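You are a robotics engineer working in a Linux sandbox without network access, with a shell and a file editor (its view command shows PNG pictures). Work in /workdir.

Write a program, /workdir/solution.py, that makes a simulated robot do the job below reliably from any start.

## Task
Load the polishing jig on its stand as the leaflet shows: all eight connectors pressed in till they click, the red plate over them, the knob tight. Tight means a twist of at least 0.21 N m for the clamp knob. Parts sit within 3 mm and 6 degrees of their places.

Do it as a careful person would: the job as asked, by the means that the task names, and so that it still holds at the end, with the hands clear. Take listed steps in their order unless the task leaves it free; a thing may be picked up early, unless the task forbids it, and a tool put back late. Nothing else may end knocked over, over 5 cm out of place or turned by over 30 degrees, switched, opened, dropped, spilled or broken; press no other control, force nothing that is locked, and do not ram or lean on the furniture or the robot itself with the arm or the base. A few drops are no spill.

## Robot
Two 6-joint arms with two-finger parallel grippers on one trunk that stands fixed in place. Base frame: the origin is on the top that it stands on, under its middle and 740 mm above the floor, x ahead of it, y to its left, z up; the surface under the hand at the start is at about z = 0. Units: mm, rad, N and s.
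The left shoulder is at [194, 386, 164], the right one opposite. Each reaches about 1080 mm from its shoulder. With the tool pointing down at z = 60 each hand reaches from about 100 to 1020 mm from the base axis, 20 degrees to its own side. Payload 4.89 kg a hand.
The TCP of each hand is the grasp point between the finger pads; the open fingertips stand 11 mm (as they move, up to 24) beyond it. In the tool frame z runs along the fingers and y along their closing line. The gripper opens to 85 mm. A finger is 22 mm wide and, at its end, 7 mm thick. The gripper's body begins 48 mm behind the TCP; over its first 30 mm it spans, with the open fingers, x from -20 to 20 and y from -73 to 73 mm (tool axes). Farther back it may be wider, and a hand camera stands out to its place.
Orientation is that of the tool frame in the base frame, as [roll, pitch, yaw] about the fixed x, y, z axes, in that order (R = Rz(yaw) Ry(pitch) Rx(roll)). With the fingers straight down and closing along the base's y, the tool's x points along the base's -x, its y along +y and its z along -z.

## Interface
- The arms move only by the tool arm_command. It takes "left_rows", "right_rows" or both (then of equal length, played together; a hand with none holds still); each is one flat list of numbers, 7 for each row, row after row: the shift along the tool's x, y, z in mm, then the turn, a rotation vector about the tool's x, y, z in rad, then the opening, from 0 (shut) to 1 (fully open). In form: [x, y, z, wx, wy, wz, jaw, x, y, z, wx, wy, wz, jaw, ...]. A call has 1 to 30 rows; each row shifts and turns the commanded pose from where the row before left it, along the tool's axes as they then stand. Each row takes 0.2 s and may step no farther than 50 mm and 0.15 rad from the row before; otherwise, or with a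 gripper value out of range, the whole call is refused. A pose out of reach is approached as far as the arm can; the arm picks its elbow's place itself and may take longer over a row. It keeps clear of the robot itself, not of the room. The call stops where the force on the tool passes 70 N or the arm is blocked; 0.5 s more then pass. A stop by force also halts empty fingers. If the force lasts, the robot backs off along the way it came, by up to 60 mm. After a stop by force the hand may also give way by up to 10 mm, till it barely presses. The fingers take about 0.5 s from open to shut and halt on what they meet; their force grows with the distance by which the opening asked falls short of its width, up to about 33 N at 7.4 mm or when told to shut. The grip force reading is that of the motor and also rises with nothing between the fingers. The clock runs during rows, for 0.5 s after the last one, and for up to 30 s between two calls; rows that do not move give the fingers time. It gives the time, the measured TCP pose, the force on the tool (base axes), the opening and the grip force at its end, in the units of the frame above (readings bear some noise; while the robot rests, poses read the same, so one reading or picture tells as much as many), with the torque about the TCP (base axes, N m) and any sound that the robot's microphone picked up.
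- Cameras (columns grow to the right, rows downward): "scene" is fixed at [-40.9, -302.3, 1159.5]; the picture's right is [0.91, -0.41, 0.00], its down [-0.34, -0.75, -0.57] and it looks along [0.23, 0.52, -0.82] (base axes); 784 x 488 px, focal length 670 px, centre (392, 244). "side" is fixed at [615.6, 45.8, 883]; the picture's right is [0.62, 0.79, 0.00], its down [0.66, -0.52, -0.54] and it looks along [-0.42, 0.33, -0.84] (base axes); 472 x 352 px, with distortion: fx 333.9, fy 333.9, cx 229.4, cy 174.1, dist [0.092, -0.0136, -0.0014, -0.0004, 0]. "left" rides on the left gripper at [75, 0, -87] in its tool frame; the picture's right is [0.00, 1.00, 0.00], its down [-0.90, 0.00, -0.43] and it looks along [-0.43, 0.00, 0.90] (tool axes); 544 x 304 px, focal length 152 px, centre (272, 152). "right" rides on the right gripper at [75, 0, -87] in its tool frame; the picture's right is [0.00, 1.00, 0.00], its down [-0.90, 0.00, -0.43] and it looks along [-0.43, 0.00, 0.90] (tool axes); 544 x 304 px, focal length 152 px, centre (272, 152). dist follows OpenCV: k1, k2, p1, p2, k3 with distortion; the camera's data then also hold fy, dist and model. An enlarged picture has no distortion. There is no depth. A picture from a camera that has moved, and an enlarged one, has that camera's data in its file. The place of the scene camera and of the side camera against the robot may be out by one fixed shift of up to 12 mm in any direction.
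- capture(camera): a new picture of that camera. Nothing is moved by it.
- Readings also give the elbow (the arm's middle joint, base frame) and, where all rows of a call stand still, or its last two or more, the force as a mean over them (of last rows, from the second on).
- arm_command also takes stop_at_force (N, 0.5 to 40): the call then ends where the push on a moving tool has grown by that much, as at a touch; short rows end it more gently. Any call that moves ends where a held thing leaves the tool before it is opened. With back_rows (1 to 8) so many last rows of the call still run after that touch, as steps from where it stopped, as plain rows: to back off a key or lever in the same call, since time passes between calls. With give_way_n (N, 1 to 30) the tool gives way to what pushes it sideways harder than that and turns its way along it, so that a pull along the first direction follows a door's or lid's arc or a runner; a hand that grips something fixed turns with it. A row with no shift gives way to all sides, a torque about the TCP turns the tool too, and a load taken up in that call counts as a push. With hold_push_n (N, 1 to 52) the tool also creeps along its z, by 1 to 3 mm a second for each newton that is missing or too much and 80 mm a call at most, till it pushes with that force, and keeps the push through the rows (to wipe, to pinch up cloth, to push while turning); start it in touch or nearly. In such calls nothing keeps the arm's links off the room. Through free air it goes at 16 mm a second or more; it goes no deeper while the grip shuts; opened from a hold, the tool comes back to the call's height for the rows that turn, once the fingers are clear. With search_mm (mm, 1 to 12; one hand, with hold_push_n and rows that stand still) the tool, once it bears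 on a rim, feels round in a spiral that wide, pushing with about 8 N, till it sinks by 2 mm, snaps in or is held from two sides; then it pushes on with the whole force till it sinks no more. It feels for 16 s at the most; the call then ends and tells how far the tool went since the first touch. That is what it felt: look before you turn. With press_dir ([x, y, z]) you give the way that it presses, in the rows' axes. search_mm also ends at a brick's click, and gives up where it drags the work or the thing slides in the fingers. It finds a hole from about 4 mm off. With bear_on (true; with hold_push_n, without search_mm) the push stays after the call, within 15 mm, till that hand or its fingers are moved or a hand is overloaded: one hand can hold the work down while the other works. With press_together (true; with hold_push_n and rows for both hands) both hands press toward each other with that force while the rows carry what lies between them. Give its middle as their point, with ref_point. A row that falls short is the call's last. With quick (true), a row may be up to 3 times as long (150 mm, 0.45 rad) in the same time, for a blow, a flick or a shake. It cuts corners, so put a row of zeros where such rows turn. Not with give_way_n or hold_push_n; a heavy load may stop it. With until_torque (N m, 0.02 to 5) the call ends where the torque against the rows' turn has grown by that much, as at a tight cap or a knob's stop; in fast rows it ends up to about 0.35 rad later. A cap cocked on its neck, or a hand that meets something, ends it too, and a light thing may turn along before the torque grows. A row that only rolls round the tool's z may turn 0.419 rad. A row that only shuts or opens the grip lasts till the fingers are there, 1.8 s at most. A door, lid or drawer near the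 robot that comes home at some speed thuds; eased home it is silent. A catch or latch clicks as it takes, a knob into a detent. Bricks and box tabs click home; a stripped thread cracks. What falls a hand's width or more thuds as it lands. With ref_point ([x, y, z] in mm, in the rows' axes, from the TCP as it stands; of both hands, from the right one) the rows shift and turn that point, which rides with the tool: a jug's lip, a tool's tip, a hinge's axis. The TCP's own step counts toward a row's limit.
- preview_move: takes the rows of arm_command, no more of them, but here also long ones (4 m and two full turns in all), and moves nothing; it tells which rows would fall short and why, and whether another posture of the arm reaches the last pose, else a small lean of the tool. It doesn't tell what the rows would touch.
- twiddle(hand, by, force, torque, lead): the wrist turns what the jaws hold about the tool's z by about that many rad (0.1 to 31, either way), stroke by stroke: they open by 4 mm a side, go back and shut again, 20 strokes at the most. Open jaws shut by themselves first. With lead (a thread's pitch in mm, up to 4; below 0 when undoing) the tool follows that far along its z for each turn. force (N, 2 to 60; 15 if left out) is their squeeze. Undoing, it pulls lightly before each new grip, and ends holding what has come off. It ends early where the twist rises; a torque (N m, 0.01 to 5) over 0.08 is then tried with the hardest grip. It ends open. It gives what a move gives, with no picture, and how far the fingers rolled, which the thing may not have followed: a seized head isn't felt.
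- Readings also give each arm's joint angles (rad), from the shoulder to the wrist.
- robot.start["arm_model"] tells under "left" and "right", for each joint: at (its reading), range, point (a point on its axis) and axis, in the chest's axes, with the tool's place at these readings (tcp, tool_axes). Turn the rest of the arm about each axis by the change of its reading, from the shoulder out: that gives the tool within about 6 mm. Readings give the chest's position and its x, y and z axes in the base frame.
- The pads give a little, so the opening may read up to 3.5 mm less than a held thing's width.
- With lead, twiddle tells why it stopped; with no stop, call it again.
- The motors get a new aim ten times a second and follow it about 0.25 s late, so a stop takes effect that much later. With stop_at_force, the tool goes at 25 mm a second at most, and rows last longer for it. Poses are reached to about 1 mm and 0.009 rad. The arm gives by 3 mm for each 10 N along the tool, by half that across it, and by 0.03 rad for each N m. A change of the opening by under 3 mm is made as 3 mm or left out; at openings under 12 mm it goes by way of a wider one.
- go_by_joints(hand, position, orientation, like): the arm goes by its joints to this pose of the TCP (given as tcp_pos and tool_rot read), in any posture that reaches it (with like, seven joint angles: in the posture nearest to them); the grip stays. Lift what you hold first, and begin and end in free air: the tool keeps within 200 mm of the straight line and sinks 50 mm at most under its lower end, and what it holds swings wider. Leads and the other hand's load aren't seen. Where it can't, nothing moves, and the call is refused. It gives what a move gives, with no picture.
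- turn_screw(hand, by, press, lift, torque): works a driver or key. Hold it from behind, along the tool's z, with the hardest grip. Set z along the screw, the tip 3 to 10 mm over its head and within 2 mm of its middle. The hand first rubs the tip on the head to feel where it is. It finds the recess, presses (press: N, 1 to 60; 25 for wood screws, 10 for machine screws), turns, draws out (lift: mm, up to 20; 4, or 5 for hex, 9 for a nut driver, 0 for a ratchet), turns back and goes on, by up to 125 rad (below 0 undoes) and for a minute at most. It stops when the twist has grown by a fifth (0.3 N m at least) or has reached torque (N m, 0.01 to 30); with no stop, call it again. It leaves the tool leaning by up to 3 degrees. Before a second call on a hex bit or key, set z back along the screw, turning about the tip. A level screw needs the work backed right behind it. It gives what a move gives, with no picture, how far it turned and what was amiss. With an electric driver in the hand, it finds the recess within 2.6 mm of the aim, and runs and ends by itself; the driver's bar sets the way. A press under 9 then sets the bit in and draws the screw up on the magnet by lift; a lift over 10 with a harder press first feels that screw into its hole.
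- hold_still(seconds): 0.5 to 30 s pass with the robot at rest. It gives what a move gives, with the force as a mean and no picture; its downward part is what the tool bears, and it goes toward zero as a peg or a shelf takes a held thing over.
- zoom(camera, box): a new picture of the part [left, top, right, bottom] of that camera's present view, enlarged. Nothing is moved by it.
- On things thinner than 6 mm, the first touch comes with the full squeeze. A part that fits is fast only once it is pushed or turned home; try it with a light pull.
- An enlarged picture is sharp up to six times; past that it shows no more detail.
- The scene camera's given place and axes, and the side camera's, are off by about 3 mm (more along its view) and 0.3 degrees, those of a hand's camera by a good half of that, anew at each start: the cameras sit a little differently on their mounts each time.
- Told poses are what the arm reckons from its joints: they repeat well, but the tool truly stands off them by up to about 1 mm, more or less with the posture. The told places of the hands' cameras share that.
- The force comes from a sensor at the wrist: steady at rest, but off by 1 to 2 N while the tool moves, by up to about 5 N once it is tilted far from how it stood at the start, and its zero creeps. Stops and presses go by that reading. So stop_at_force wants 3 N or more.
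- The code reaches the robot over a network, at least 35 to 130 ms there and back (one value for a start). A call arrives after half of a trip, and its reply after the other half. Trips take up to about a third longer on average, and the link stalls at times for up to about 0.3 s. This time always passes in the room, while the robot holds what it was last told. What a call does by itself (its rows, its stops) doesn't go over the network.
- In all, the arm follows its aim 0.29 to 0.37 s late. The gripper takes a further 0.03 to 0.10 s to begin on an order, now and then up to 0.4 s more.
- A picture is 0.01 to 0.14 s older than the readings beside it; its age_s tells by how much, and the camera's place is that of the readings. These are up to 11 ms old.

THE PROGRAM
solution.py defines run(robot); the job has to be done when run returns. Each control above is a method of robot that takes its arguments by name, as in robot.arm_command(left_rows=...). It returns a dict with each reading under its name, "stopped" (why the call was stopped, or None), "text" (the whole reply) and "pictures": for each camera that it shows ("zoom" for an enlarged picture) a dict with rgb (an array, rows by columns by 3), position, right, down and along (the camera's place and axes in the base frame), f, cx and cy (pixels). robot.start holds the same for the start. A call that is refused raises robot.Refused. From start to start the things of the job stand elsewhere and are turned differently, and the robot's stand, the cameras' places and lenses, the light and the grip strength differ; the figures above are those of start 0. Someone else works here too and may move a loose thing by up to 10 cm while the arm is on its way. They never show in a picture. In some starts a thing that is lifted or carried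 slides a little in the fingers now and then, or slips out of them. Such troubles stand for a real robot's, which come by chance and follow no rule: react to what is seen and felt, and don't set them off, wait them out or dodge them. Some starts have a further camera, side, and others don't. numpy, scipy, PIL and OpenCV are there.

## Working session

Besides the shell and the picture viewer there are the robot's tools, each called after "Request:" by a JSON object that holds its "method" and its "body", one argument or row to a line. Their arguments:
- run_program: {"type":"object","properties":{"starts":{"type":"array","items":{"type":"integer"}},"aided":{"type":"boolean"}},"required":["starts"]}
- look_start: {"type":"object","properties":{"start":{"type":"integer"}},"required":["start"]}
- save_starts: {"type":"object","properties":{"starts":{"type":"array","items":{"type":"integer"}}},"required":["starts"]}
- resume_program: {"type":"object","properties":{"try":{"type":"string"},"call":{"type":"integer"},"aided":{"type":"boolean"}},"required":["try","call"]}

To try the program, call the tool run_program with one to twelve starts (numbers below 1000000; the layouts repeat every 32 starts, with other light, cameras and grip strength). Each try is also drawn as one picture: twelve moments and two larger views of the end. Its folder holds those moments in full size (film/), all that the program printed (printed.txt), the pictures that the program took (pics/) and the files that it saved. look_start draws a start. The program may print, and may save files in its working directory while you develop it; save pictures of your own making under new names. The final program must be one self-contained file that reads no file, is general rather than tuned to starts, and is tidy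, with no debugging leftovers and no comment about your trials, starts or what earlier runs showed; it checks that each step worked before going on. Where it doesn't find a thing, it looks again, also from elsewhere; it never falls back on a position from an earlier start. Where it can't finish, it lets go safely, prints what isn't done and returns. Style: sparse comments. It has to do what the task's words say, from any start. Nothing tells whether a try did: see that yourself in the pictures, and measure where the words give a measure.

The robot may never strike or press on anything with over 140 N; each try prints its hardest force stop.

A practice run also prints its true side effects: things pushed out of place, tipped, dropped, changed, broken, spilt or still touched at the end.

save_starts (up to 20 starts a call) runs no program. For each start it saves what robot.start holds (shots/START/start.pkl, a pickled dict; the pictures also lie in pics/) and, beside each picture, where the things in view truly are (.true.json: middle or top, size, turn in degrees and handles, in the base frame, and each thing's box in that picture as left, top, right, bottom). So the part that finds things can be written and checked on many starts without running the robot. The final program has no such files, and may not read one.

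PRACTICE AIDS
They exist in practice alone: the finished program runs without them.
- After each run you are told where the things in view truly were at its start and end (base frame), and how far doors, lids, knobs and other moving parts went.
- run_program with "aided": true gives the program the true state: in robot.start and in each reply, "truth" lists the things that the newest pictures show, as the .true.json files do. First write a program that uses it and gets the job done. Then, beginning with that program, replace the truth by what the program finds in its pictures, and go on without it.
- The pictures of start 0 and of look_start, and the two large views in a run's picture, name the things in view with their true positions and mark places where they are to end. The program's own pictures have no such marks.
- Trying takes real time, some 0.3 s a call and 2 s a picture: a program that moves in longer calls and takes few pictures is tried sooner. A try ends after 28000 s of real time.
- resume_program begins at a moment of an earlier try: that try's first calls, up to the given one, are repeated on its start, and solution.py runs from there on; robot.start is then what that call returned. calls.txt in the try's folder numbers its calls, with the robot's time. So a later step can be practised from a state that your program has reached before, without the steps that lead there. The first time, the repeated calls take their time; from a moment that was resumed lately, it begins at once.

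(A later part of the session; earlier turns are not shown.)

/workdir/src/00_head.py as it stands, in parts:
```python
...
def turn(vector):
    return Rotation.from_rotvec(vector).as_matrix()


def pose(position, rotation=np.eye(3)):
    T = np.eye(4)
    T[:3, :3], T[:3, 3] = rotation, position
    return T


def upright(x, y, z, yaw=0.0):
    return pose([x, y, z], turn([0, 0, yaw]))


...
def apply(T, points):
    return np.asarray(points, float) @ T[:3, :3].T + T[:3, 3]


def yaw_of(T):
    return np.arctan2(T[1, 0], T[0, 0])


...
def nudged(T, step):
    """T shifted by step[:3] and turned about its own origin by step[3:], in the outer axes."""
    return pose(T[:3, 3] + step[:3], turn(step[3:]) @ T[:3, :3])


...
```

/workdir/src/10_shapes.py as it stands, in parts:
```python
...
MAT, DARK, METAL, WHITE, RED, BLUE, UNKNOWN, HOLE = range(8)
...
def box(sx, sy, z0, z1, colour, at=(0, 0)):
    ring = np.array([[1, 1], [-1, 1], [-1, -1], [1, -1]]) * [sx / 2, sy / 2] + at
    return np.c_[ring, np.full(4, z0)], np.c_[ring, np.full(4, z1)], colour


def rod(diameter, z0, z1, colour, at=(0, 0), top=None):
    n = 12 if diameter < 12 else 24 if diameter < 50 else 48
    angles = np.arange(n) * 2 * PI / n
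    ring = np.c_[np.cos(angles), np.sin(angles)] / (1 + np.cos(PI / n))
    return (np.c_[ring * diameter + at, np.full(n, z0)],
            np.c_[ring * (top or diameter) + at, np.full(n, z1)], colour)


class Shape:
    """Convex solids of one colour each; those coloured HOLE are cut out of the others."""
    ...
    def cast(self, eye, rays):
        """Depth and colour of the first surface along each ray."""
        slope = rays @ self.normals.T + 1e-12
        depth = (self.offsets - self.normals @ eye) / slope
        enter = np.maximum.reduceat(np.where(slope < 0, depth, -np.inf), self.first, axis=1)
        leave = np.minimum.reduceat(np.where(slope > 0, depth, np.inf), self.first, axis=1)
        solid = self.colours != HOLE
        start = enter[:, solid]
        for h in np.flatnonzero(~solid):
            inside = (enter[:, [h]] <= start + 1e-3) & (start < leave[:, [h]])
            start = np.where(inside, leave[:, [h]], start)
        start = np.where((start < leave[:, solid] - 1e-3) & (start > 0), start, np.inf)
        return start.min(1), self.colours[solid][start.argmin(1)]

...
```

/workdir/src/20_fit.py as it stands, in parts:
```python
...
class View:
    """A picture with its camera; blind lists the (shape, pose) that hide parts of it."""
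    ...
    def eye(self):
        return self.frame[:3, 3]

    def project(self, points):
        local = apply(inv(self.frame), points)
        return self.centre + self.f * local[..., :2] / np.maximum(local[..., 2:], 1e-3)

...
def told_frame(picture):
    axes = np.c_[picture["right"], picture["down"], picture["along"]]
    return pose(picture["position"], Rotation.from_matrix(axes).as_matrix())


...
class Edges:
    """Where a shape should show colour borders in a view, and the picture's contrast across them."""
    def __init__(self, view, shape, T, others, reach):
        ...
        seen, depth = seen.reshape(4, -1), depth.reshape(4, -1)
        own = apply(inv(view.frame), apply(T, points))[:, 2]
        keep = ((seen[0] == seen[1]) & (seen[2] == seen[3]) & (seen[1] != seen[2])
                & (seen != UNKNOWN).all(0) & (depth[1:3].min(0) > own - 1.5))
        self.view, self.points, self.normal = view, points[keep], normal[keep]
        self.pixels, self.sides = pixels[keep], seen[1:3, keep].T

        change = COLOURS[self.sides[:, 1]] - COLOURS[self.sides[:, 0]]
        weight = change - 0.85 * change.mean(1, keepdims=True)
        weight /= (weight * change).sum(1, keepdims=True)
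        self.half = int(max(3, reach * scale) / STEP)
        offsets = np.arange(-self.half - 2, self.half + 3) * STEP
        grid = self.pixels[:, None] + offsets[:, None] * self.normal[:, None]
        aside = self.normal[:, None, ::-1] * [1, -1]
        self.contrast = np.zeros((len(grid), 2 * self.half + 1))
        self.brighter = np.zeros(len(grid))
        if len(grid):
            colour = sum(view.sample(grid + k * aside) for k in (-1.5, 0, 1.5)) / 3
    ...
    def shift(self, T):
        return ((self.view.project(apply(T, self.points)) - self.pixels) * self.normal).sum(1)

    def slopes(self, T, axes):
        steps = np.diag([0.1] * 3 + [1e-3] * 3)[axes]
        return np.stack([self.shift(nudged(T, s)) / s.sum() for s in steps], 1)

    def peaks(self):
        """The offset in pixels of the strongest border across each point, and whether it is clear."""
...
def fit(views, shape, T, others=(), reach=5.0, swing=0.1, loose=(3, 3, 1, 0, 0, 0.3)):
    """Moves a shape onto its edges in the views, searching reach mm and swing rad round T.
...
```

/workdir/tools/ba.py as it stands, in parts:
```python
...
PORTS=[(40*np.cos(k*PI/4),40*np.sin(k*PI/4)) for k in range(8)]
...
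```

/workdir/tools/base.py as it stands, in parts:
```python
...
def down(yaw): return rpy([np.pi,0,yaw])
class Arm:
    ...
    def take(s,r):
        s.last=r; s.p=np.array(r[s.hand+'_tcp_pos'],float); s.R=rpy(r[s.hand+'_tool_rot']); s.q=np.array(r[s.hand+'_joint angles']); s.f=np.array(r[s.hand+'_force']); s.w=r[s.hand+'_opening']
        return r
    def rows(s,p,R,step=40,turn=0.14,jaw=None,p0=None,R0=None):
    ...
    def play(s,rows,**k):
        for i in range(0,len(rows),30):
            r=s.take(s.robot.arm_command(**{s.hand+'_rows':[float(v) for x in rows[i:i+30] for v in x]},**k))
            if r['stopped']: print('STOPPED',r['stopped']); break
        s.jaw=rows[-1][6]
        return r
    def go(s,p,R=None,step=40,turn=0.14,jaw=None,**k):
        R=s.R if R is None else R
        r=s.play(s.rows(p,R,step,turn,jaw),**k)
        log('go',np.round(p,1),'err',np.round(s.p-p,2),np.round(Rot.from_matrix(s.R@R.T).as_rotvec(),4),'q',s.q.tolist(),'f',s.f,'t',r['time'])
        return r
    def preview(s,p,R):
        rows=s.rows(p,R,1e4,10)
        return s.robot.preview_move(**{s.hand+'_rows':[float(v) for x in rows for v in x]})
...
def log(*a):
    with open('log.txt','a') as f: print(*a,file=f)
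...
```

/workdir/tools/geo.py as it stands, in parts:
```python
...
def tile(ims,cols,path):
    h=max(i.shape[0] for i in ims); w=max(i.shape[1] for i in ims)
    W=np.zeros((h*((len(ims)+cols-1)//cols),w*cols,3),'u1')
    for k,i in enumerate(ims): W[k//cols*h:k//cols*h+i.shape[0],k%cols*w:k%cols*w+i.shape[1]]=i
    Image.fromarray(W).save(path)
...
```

View /workdir/out/m.png

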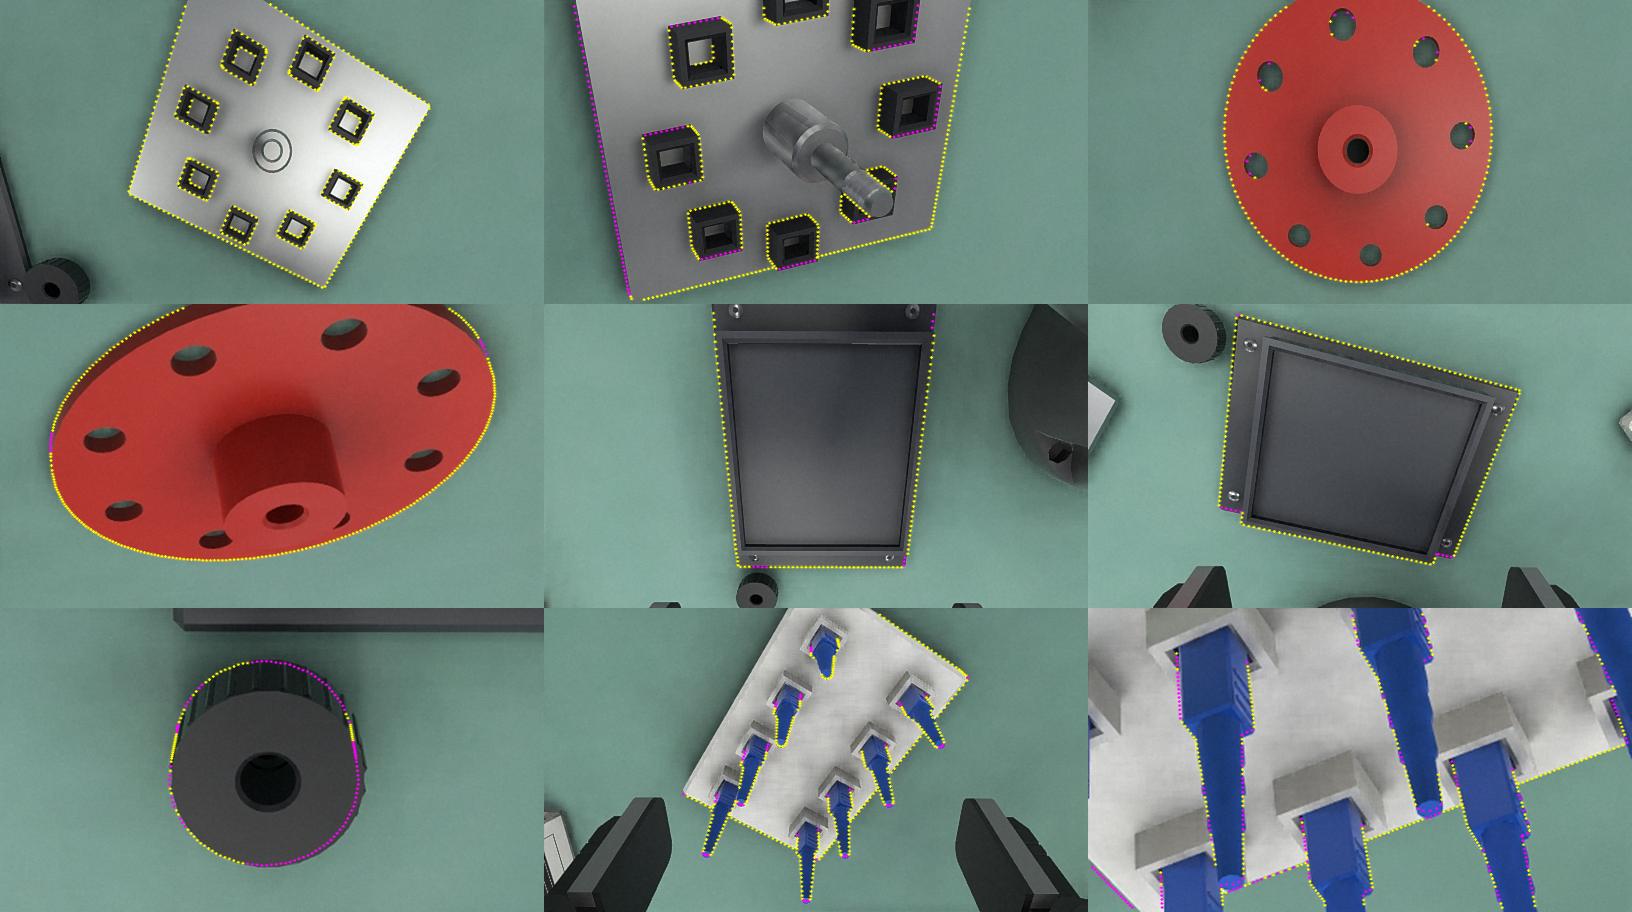

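```bash
cd /workdir; python3 - <<'E'
import re
s=open('src/20_fit.py').read()
s=s.replace("""        weight = change - 0.85 * change.mean(1, keepdims=True)
""","""        black = (self.sides == DARK).any(1, keepdims=True)
        weight = change - np.where(black, 0.5, 0.85) * change.mean(1, keepdims=True)
""")
open('src/20_fit.py','w').write(s)
s=open('src/10_shapes.py').read()
s=s.replace("start = np.where(inside, leave[:, [h]], start)","start = np.where(inside, leave[:, [h]], start)")
open('src/10_shapes.py','w').write(s)
E
cat > tools/ba2.py <<'E'
exec(open('tools/ba.py').read().split("if __name__")[0])
def plate(g): return Shape(rod(g['pd'],0,g['pt'],RED),rod(28,4,22,RED),*[rod(g['ph'],0,g['pt'],HOLE,np.array(p)*g['phr']/40) for p in PORTS])
def jig(g): return Shape(box(g['jx'],g['jy'],0,g['jt'],METAL),rod(18,8,32.5,METAL),rod(8,32,69,METAL),*[box(g['px'],g['py'],g['jt'],g['pz'],DARK,np.array(p)*g['pr']/40) for p in PORTS],*[box(g['hx'],g['hy'],g['jt']+.01,g['pz'],HOLE,np.array(p)*g['pr']/40) for p in PORTS])
def bundle(O,G,free,views,mount=np.zeros(6),iters=8):
    # views: id -> (picture, frame)
    names=list(O); P={n:O[n][1] for n in names}; G=dict(G); bleed=0
    def fr(i,m): return views[i][1]@pose(m[:3],turn(m[3:]))
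    for it in range(iters):
        J=[];r=[];w=[];tag=[]
        for k,n in enumerate(names):
            f=O[n][0]; sh=f(G); dsh={g:(f({**G,g:G[g]+.1}).ends-sh.ends)/.1 for g in free}
            for i in O[n][2]:
                v=View(views[i][0],fr(i,mount)); e=Edges(v,sh,P[n],(),1.5 if it<3 else .8)
                if not len(e.points): continue
                o,c=e.peaks()
                a=sh.ends[:,0]; d=sh.ends[:,1]-a
                t=np.clip(np.einsum('nek,ek->ne',e.points[:,None]-a,d)/(d*d).sum(1),0,1)
                ei=np.linalg.norm(a+t[...,None]*d-e.points[:,None],axis=2).argmin(1); t=t[np.arange(len(ei)),ei][:,None]
                Ji=np.zeros((len(o),len(free)+7+4*len(names)))
                for j,g in enumerate(free):
                    dp=dsh[g][ei,0]*(1-t)+dsh[g][ei,1]*t
                    Ji[:,j]=((v.project(apply(P[n],e.points+.1*dp))-e.pixels)*e.normal).sum(1)/.1
                for j in range(6):
                    s=np.eye(6)[j]*(.1 if j<3 else 1e-3); v.frame=fr(i,mount+s); Ji[:,len(free)+j]=e.shift(P[n])/s.sum()
                v.frame=fr(i,mount)
                Ji[:,len(free)+6]=e.brighter
                Ji[:,len(free)+7+4*k:len(free)+11+4*k]=e.slopes(P[n],[0,1,2,5])
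                sc=v.f/np.linalg.norm(v.eye-P[n][:3,3])
                J.append(Ji/sc); r.append(o/sc); w.append(c*1.); tag+= [(n,i)]*len(o)
        J=np.vstack(J);r=np.concatenate(r);w0=np.concatenate(w); x=np.zeros(J.shape[1])
        pr=np.r_[np.full(len(free),.05),np.full(3,.01),np.full(3,3e3),.1,np.tile([.001,.001,.1,1],len(names))]
        cur=np.zeros(len(pr)); cur[len(free):len(free)+6]=mount
        for k,n in enumerate(names): cur[len(free)+9+4*k]=P[n][2,3]
        for _ in range(6):
            w=w0/(1+((r-J@x)/(.8 if it<3 else .35))**2)**2; x=np.linalg.solve(J.T*w@J+np.diag(pr),J.T*w@r-pr*cur)
        for j,g in enumerate(free): G[g]+=x[j]
        mount=mount+x[len(free):len(free)+6]; bleed=x[len(free)+6]
        for k,n in enumerate(names): P[n]=nudged(P[n],np.eye(6)[:,[0,1,2,5]]@x[len(free)+7+4*k:len(free)+11+4*k])
    print('rms',np.sqrt(np.average((r-J@x)**2,weights=w)),'mount',mount[:3],mount[3:]*1e3,'bleed',bleed)
    print({g:round(float(G[g]),2) for g in free})
    for n in names: print(n,P[n][:3,3],np.degrees(yaw_of(P[n])).round(2))
    return G,P,mount
if __name__=='__main__':
    S=pickle.load(open('runs/005_start3/shots.pkl','rb'))
    views={i:(S[i],nudged(told_frame(S[i]),-np.array([.3,-1.35,.1,-1.6e-3,-.55e-3,-.3e-3]))) for i in range(len(S))}
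    O={'jig':(jig,upright(228,702,0.5,np.radians(63.74)),[0,1,2,3,10,11]),'plate':(plate,upright(374,669.5,0.3,np.radians(-82.5)),[12,13,14,15]),'stand':(stand,upright(251.5,469.2,0.5,np.radians(89.9)),[19,21,22,23]),'knob':(knob,upright(299.8,576.8,0,0),[18,16]),'holder':(holder,upright(313.1,233.4,0,np.radians(-122.5)),[29,30,31,32,33,34])}
    G,P,m=bundle(O,G,[g for g in G if g not in('jx','jy','pr')],views)
    ims=[]
    for n,(f,T,idx) in O.items():
        for i in idx:
            v=View(S[i],views[i][1]@pose(m[:3],turn(m[3:])))
            r=fit([v],f(G),P[n],loose=(3,3,1 if n!='knob' else 0,0,0,.3 if n!='knob' else 0)); print(n,i,r.T[:3,3]-P[n][:3,3],round(np.degrees(yaw_of(r.T)),2),round(r.score,2),r.count,sep=' ',end=' | ')
        print()
E
python3 tools/ba2.py
```

```text
rms 0.10304859419833118 mount [0.74 0.51 0.04] [-1.37 -3.88 -1.95] bleed -0.11657957553640544
{'jt': 1.56, 'px': 15.43, 'py': 14.41, 'pz': 11.47, 'hx': 9.4, 'hy': 8.0, 'pd': 101.98, 'pt': 4.33, 'ph': 9.93, 'phr': 40.28, 'fx': 175.29, 'fy': 126.57, 'ft': 6.08, 'sx': 131.37, 'sy': 115.95, 'sz': 30.45, 'kd': 30.29, 'kz': 5.44, 'cx': 8.94, 'cy': 7.12, 'cz': 24.77, 'b0': 7.92, 'b1': 3.42, 'ox': 131.55, 'oy': 87.72, 'oz': 14.53}
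jig [228.53 701.7    7.08] 63.74
plate [373.96 669.18   0.5 ] -82.58
stand [251.02 470.03  -0.09] 89.91
knob [299.31 577.03   0.68] 6.92
holder [313.07 233.85   0.94] -122.56
jig 0 [ 0.   -0.04  0.04] 63.73 1.0 379 | jig 1 [-0.02 -0.06  0.05] 63.74 1.0 415 | jig 2 [ 0.04 -0.04 -0.19] 63.75 1.0 356 | jig 3 [ 0.01 -0.01 -0.21] 63.75 1.0 417 | jig 10 [ 0.    0.04 -0.02] 63.7 1.0 502 | jig 11 [-0.07  0.03  0.11] 63.68 0.99 424 | 
plate 12 [-0.04  0.05 -0.1 ] -82.58 1.0 214 | plate 13 [-0.01 -0.11  0.03] -82.57 1.0 222 | plate 14 [0.45 0.51 0.16] -82.58 1.0 219 | plate 15 [0.01 0.09 0.04] -82.58 0.96 325 | 
stand 19 [ 0.06 -0.19 -0.13] 89.9 0.96 129 | stand 21 [ 0.01  0.01 -0.03] 89.91 0.99 182 | stand 22 [ 0.01 -0.02 -0.1 ] 89.88 0.94 134 | stand 23 [-0.17 -0.05 -0.18] 89.93 0.94 162 | 
knob 18 [0.1  0.02 0.  ] 6.92 0.77 154 | knob 16 [-0.22 -0.17  0.  ] 12.65 0.31 163 | 
holder 29 [ 0.02  0.01 -0.1 ] -122.53 0.88 349 | holder 30 [-0.    0.03  0.19] -122.53 0.87 409 | holder 31 [ 0.04  0.13 -0.15] -122.56 0.93 364 | holder 32 [ 0.08 -0.01  0.11] -122.55 0.88 445 | holder 33 [-0.13  0.07 -0.14] -122.59 0.84 597 | holder 34 [-0.24  0.21 -0.29] -122.57 0.83 445 | 
```

```bash
cd /workdir; cat > exp1.py <<'E'
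def run(robot):
    A=Arm(robot,'left'); pi=np.pi
    def st(tag,p): log(tag,np.round(A.p-p,2),np.round(Rot.from_matrix(A.R@down(pi).T).as_rotvec()*1e3,1),A.last['time'])
    for p in ([350,650,200],[320,560,150],[400,600,130]):
        p=np.array(p,float); A.go(p,down(pi)); st('arrive',p)
        A.take(robot.hold_still(seconds=1)); st('hold',p)
        A.play([[0,0,0,0,0,0,1]]); st('zero',p)
        A.play([[0,0,0,0,0,0,1]]*3); st('zero3',p)
        for k in range(3):
            A.play(A.rows(p,down(pi))); st('corr',p)
        for k in range(4):
            A.play([[0.3,0,0,0,0,0,1]]); st('x-.3',p)
        for k in range(3):
            A.play([[0,0,5,0,0,0,1]]*2); st('z-10',p)
    t=time.time()
    r=A.preview([200,440,60],down(pi)); log({k:v for k,v in r.items() if k not in A.last or k=='text'},time.time()-t)
    r=A.preview([300,440,60],down(pi)); log(r['text'])
    r=A.preview([100,440,60],down(pi)); log(r['text'])
    r=A.preview([400,600,130],down(0.9)); log(r['text'])
    log(A.take(robot.hold_still(seconds=1))['text'])
E
cat tools/base.py exp1.py > solution.py
```

```text
(no output)
```

Request:
{"method": "run_program", "body": {
  "starts": [3]
}}

```text
start 3: the program ran to its end; ended at 47 s after 47 calls; force stops 0; side effects: none; picture: runs/006_start3/film.png
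truly, at the start (base frame, mm): eight-port jig middle [228.0, 702.0, 34.0], turned 64.0 degrees; hold-down plate middle [374.0, 670.0, 11.0], turned -83.0 degrees; clamp knob middle [299.0, 577.0, 10.0], turned 7.0 degrees; unpolished connector middle [317.0, 285.0, 44.0], turned -122.0 degrees; unpolished connector middle [301.0, 260.0, 44.0], turned -122.0 degrees; unpolished connector middle [285.0, 234.0, 44.0], turned -122.0 degrees; unpolished connector middle [269.0, 209.0, 44.0], turned -122.0 degrees; unpolished connector middle [357.0, 259.0, 44.0], turned -122.0 degrees; unpolished connector middle [341.0, 234.0, 44.0], turned -122.0 degrees; unpolished connector middle [325.0, 209.0, 44.0], turned -122.0 degrees; unpolished connector middle [309.0, 183.0, 44.0], turned -122.0 degrees; clamp bar middle [370.0, -75.0, 10.0], turned -89.0 degrees; plug saddle middle [290.0, -75.0, 18.0], turned -92.0 degrees; connector holder middle [313.0, 234.0, 13.0], turned -122.0 degrees; plug saddle middle [205.0, -75.0, 18.0], turned -88.0 degrees; leaflet middle [569.0, -320.0, 133.0], turned -90.0 degrees
truly, at the end (base frame, mm): eight-port jig middle [228.0, 702.0, 34.0], turned 64.0 degrees; hold-down plate middle [374.0, 670.0, 11.0], turned -83.0 degrees; clamp knob middle [299.0, 577.0, 10.0], turned 7.0 degrees; unpolished connector middle [317.0, 285.0, 44.0], turned -122.0 degrees; unpolished connector middle [301.0, 260.0, 44.0], turned -122.0 degrees; unpolished connector middle [285.0, 234.0, 44.0], turned -122.0 degrees; unpolished connector middle [269.0, 209.0, 44.0], turned -122.0 degrees; unpolished connector middle [357.0, 259.0, 44.0], turned -122.0 degrees; unpolished connector middle [341.0, 234.0, 44.0], turned -122.0 degrees; unpolished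 connector middle [325.0, 209.0, 44.0], turned -122.0 degrees; unpolished connector middle [309.0, 183.0, 44.0], turned -122.0 degrees; leaflet middle [566.0, 494.0, 133.0], turned -92.0 degrees; clamp bar middle [370.0, -75.0, 10.0], turned -89.0 degrees; plug saddle middle [290.0, -75.0, 18.0], turned -92.0 degrees; connector holder middle [313.0, 234.0, 13.0], turned -122.0 degrees; plug saddle middle [205.0, -75.0, 18.0], turned -88.0 degrees
```

```bash
cd /workdir; cat $(ls -d runs/* | tail -1)/log.txt | cut -c1-700 | grep -v '^right'
```

```text
go [350. 650. 200.] err [-0.6  0.2 -0.3] [ 0.0016 -0.002  -0.0004] q [-1.042, -0.302, 0.0, 2.206, 1.908, 1.571, -1.042] f [ 0.2 -0.1  0.1] t 2.1
arrive [-0.6  0.2 -0.3] [ 1.6 -2.  -0.4] 2.1
hold [-0.5  0.4 -0.3] [-1.6 -2.  -0.4] 3.7
zero [-0.5  0.4 -0.3] [ 0.6 -2.  -0.4] 4.6
zero3 [-0.5  0.4 -0.3] [ 0.6 -2.  -0.4] 5.9
corr [ 0.1 -0.6  0.4] [ 0.6 -2.  -0.4] 6.8
corr [ 0.  -0.5  0.3] [-1.6 -2.  -0.4] 7.7
corr [-0.1  0.7 -0.3] [ 3.6  7.  -0.4] 8.6
x-.3 [ 0.   0.6 -0.2] [ 3.6  7.  -0.4] 9.6
x-.3 [ 0.   0.6 -0.3] [ 3.6  7.  -0.4] 10.5
x-.3 [-1.1  1.1 -0.4] [ 3.6  7.  -0.4] 11.4
x-.3 [-1.1  1.1 -0.4] [ 3.6  7.  -0.4] 12.3
z-10 [ -1.3   0.3 -10.1] [ 3.6  7.  -0.4] 13.4
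z-10 [ -1.4   0.6 -20.3] [ 3.6  7.  -0.4] 14.5
z-10 [ -1.6   0.2 -30. ] [ 3.6  7.  -0.4] 15.6
go [320. 560. 150.] err [ 0.5  0.  -0.6] [-0.0006 -0.002  -0.0004] q [-0.965, -0.489, 0.0, 2.447, 1.958, 1.569, -0.963] f [0.2 0.  0.2] t 16.9
arrive [ 0.5  0.  -0.6] [-0.6 -2.  -0.4] 16.9
hold [ 0.6  0.4 -0.5] [-1.6  0.  -0.4] 18.5
zero [ 0.6  0.4 -0.5] [-1.6  0.  -0.4] 19.4
zero3 [ 0.6  0.4 -0.5] [-1.6  0.  -0.4] 20.7
corr [ 0.2 -0.5  0.6] [-1.6  0.  -0.4] 21.6
corr [-0.5  0.   0.5] [-1.6  0.  -0.4] 22.5
corr [-0.3  0.8 -0.6] [-1.6 -2.  -0.4] 23.4
x-.3 [-0.3  0.8 -0.6] [-1.6  0.  -0.4] 24.3
x-.3 [-0.3  0.8 -0.6] [-1.6  0.  -0.4] 25.2
x-.3 [-0.3  0.8 -0.6] [-1.6  0.  -0.4] 26.2
x-.3 [-1.4  0.4 -0.8] [-1.6 -2.  -0.4] 27.1
z-10 [ -1.2   0.6 -10.3] [-1.6  0.  -0.4] 28.2
z-10 [ -1.    0.9 -20.2] [-1.6 -2.  -0.4] 29.3
z-10 [ -1.1   0.7 -30.6] [-1.6  0.  -0.4] 30.4
go [400. 600. 130.] err [ 0.  -0.3  0.3] [-0.0036  0.001   0.0006] q [-0.843, -0.164, 0.0, 2.302, 2.135, 1.571, -0.841] f [ 0.1 -0.4 -0.4] t 31.7
arrive [ 0.  -0.3  0.3] [-3.6  1.   0.6] 31.7
hold [-0.4 -0.3  0.3] [-1.6 -0.   0.6] 33.3
zero [-0.4 -0.3  0.3] [-1.6 -0.   0.6] 34.2
zero3 [-0.4 -0.3  0.3] [-1.6 -0.   0.6] 35.5
corr [0.2 0.4 0.4] [-1.6 -0.   0.6] 36.4
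corr [-0.1 -0.3 -0.6] [ 5.6 -5.  -0.6] 37.3
corr [ 0.  -0.2 -0.6] [ 1.6  7.  -0.6] 38.2
x-.3 [ 0.  -0.3 -0.5] [ 1.6  7.  -0.6] 39.1
x-.3 [ 0.  -0.3 -0.5] [ 1.6  7.  -0.6] 40.0
x-.3 [-0.7  0.2  0.1] [ 1.6  7.  -0.6] 41.0
x-.3 [-0.7  0.2  0.1] [ 1.6  7.  -0.6] 41.9
z-10 [-0.9  0.3 -9.8] [ 1.6  7.  -0.6] 43.0
z-10 [ -1.2   1.  -19.9] [ 1.6  7.  -0.6] 44.1
z-10 [ -1.3   0.8 -29.9] [ 1.6  7.  -0.6] 45.2
{'text': "left hand would fall short: row 1 (row 1: the arm would meet the robot's body; short by 69.0 mm and 0.0 rad; no clear posture reaches the last pose from here; it does with the tool turned by [0.0, 0.524, 0.0] rad about the base axes)", 'left hand would fall short': "row 1 (row 1: the arm would meet the robot's body; short by 69.0 mm and 0.0 rad; no clear posture reaches the last pose from here; it does with the tool turned by [0.0, 0.524, 0.0] rad about the base axes)"} 0.2995176315307617
every row is in reach
left hand would fall short: row 1 (row 1: the arm would meet the robot's body; short by 165.0 mm and 0.0 rad; no clear posture reaches the last pose from here)
every row is in reach
time: 47.0
left_tcp_pos: [398.8, 600.8, 100.2]
left_tool_rot: [3.14, -0.007, 3.141]
left_force: [0.4, 0.1, 0.1]
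left_mean force: [0.55, 0.02, 0.16]
left_ft_torque: [0.0, 0.06, 0.02]
left_opening: 85.3
left_grasp_force: 0.1
left_joint angles: [-0.841, -0.108, 0.0, 2.351, 2.239, 1.578, -0.841]
left_elbow: [35.0, 381.0, 587.2]
chest position: [0.2, 0.1, 164.1]
chest axes: [[1.0, 0.0, 0.0], [0.0, 1.0, 0.0], [0.0, 0.0, 1.0]]
```

```bash
cd /workdir; cat > exp1.py <<'E'
import re
def run(robot):
    A=Arm(robot,'left'); pi=np.pi
    A.go([350,650,320],down(pi))
    def P(az,along,z,q7,s=-1):
        return np.array([60+along*np.cos(az)-s*134*np.sin(az),-s*420+along*np.sin(az)+s*134*np.cos(az),z]),down(pi+az-s*q7)
    def chain(A,poses):
        rows=[];p0,R0=A.p,A.R
        for p,R in poses:
            rows+=A.rows(p,R,1e4,10,p0=p0,R0=R0); p0,R0=p,R
        return robot.preview_move(**{A.hand+'_rows':[float(v) for x in rows for v in x]})['text']
    for jaw in (0.2,1):
      A.jaw=jaw
      for z in ((35,70,110,150,220,320) if jaw<1 else (70,150,320)):
        o=[]
        for q7 in (-3,-2.4,-1.8,-1.2,-.6,0,.6,1.2,1.8,2.4,3):
            t=chain(A,[P(1,400,z,q7/2),P(1,400,z,q7),P(1,10,z,q7)])
            m=re.search(r'row 3: ([^;]*); short by ([\d.]+)',t)
            o.append(f"{10+float(m[2]):.0f}{'' if 'meet the robot' in m[1] else '('+m[1][:30]+')'}" if m else t[:60])
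        log(jaw,z,*o)
    A.jaw=.5
    for z in (35,150,320):
        o=[]
        for y in (250,200,150,100,50,0,-50,-100):
            t=chain(A,[(np.array([350,420,320]),down(pi/2+.8)),(np.array([350,y,z]),down(pi/2)),(np.array([-50,y,z]),down(pi/2))])
            m=re.search(r'row 3: ([^;]*); short by ([\d.]+)',t)
            o.append(f"{y}:{-50+float(m[2]):.0f}{'' if 'meet the robot' in m[1] else '('+m[1][:30]+')'}" if m else t[:60])
        log('mast',z,*o)
E
cat tools/base.py exp1.py > solution.py
```

```text
(no output)
```

Request:
{"method": "run_program", "body": {
  "starts": [3]
}}

```text
start 3: the program ran to its end; ended at 9 s after 124 calls; force stops 0; side effects: none; picture: runs/007_start3/film.png
truly, at the start (base frame, mm): eight-port jig middle [228.0, 702.0, 34.0], turned 64.0 degrees; hold-down plate middle [374.0, 670.0, 11.0], turned -83.0 degrees; clamp knob middle [299.0, 577.0, 10.0], turned 7.0 degrees; unpolished connector middle [317.0, 285.0, 44.0], turned -122.0 degrees; unpolished connector middle [301.0, 260.0, 44.0], turned -122.0 degrees; unpolished connector middle [285.0, 234.0, 44.0], turned -122.0 degrees; unpolished connector middle [269.0, 209.0, 44.0], turned -122.0 degrees; unpolished connector middle [357.0, 259.0, 44.0], turned -122.0 degrees; unpolished connector middle [341.0, 234.0, 44.0], turned -122.0 degrees; unpolished connector middle [325.0, 209.0, 44.0], turned -122.0 degrees; unpolished connector middle [309.0, 183.0, 44.0], turned -122.0 degrees; clamp bar middle [370.0, -75.0, 10.0], turned -89.0 degrees; plug saddle middle [290.0, -75.0, 18.0], turned -92.0 degrees; connector holder middle [313.0, 234.0, 13.0], turned -122.0 degrees; plug saddle middle [205.0, -75.0, 18.0], turned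 -88.0 degrees; leaflet middle [569.0, -320.0, 133.0], turned -90.0 degrees
truly, at the end (base frame, mm): eight-port jig middle [228.0, 702.0, 34.0], turned 64.0 degrees; hold-down plate middle [374.0, 670.0, 11.0], turned -83.0 degrees; clamp knob middle [299.0, 577.0, 10.0], turned 7.0 degrees; unpolished connector middle [317.0, 285.0, 44.0], turned -122.0 degrees; unpolished connector middle [301.0, 260.0, 44.0], turned -122.0 degrees; unpolished connector middle [285.0, 234.0, 44.0], turned -122.0 degrees; unpolished connector middle [269.0, 209.0, 44.0], turned -122.0 degrees; unpolished connector middle [357.0, 259.0, 44.0], turned -122.0 degrees; unpolished connector middle [341.0, 234.0, 44.0], turned -122.0 degrees; unpolished connector middle [325.0, 209.0, 44.0], turned -122.0 degrees; unpolished connector middle [309.0, 183.0, 44.0], turned -122.0 degrees; clamp bar middle [370.0, -75.0, 10.0], turned -89.0 degrees; plug saddle middle [290.0, -75.0, 18.0], turned -92.0 degrees; leaflet middle [566.0, 494.0, 133.0], turned -92.0 degrees; connector holder middle [313.0, 234.0, 13.0], turned -122.0 degrees; plug saddle middle [205.0, -75.0, 18.0], turned -88.0 degrees
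```

```bash
cd /workdir; cat $(ls -d runs/* | tail -1)/log.txt | cut -c1-420
```

```text
go [350 650 320] err [-0.5 -0.6 -0.5] [ 0.0016 -0.002  -0.0004] q [-1.042, -0.356, 0.0, 1.93, 1.576, 1.571, -1.04] f [ 0.2 -0.1  0.1] t 2.1
0.2 35 202 202 202 202 202 202 202 202 202 202 202
0.2 70 146 146 159 158 159 184 162 156 159 146 146
0.2 110 143 143 164 162 149 169 152 161 164 143 143
0.2 150 147 147 159 156 147 147 147 156 159 147 147
0.2 220 144 144 144 144 144 144 144 144 144 144 144
0.2 320 117 117 117 117 117 117 117 117 117 117 117
1 70 146 146 159 158 159 184 162 156 159 146 146
1 150 147 147 159 156 147 147 147 156 159 147 147
1 320 117 117 117 117 117 117 117 117 117 117 117
mast 35 250:231 200:159 every row is in reach every row is in reach 50:89 0:110 left hand would fall short: row 2, 3 (row 2: the arm would m left hand would fall short: row 2, 3 (row 2: the arm would m
mast 150 250:181 every row is in reach every row is in reach every row is in reach left hand would fall short: row 2, 3 (row 2: the arm would m left hand would fall short: row 2, 3 (row 2: the arm would m left hand would fall short: row 2, 3 (row 2: the arm would m left hand would fall short: row 2, 3 (row 2: the arm would m
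mast 320 every row is in reach every row is in reach every row is in reach every row is in reach 50:-39 left hand would fall short: row 2, 3 (row 2: the arm would m left hand would fall short: row 2, 3 (row 2: the arm would m left hand would fall short: row 2, 3 (row 2: the arm would m
```

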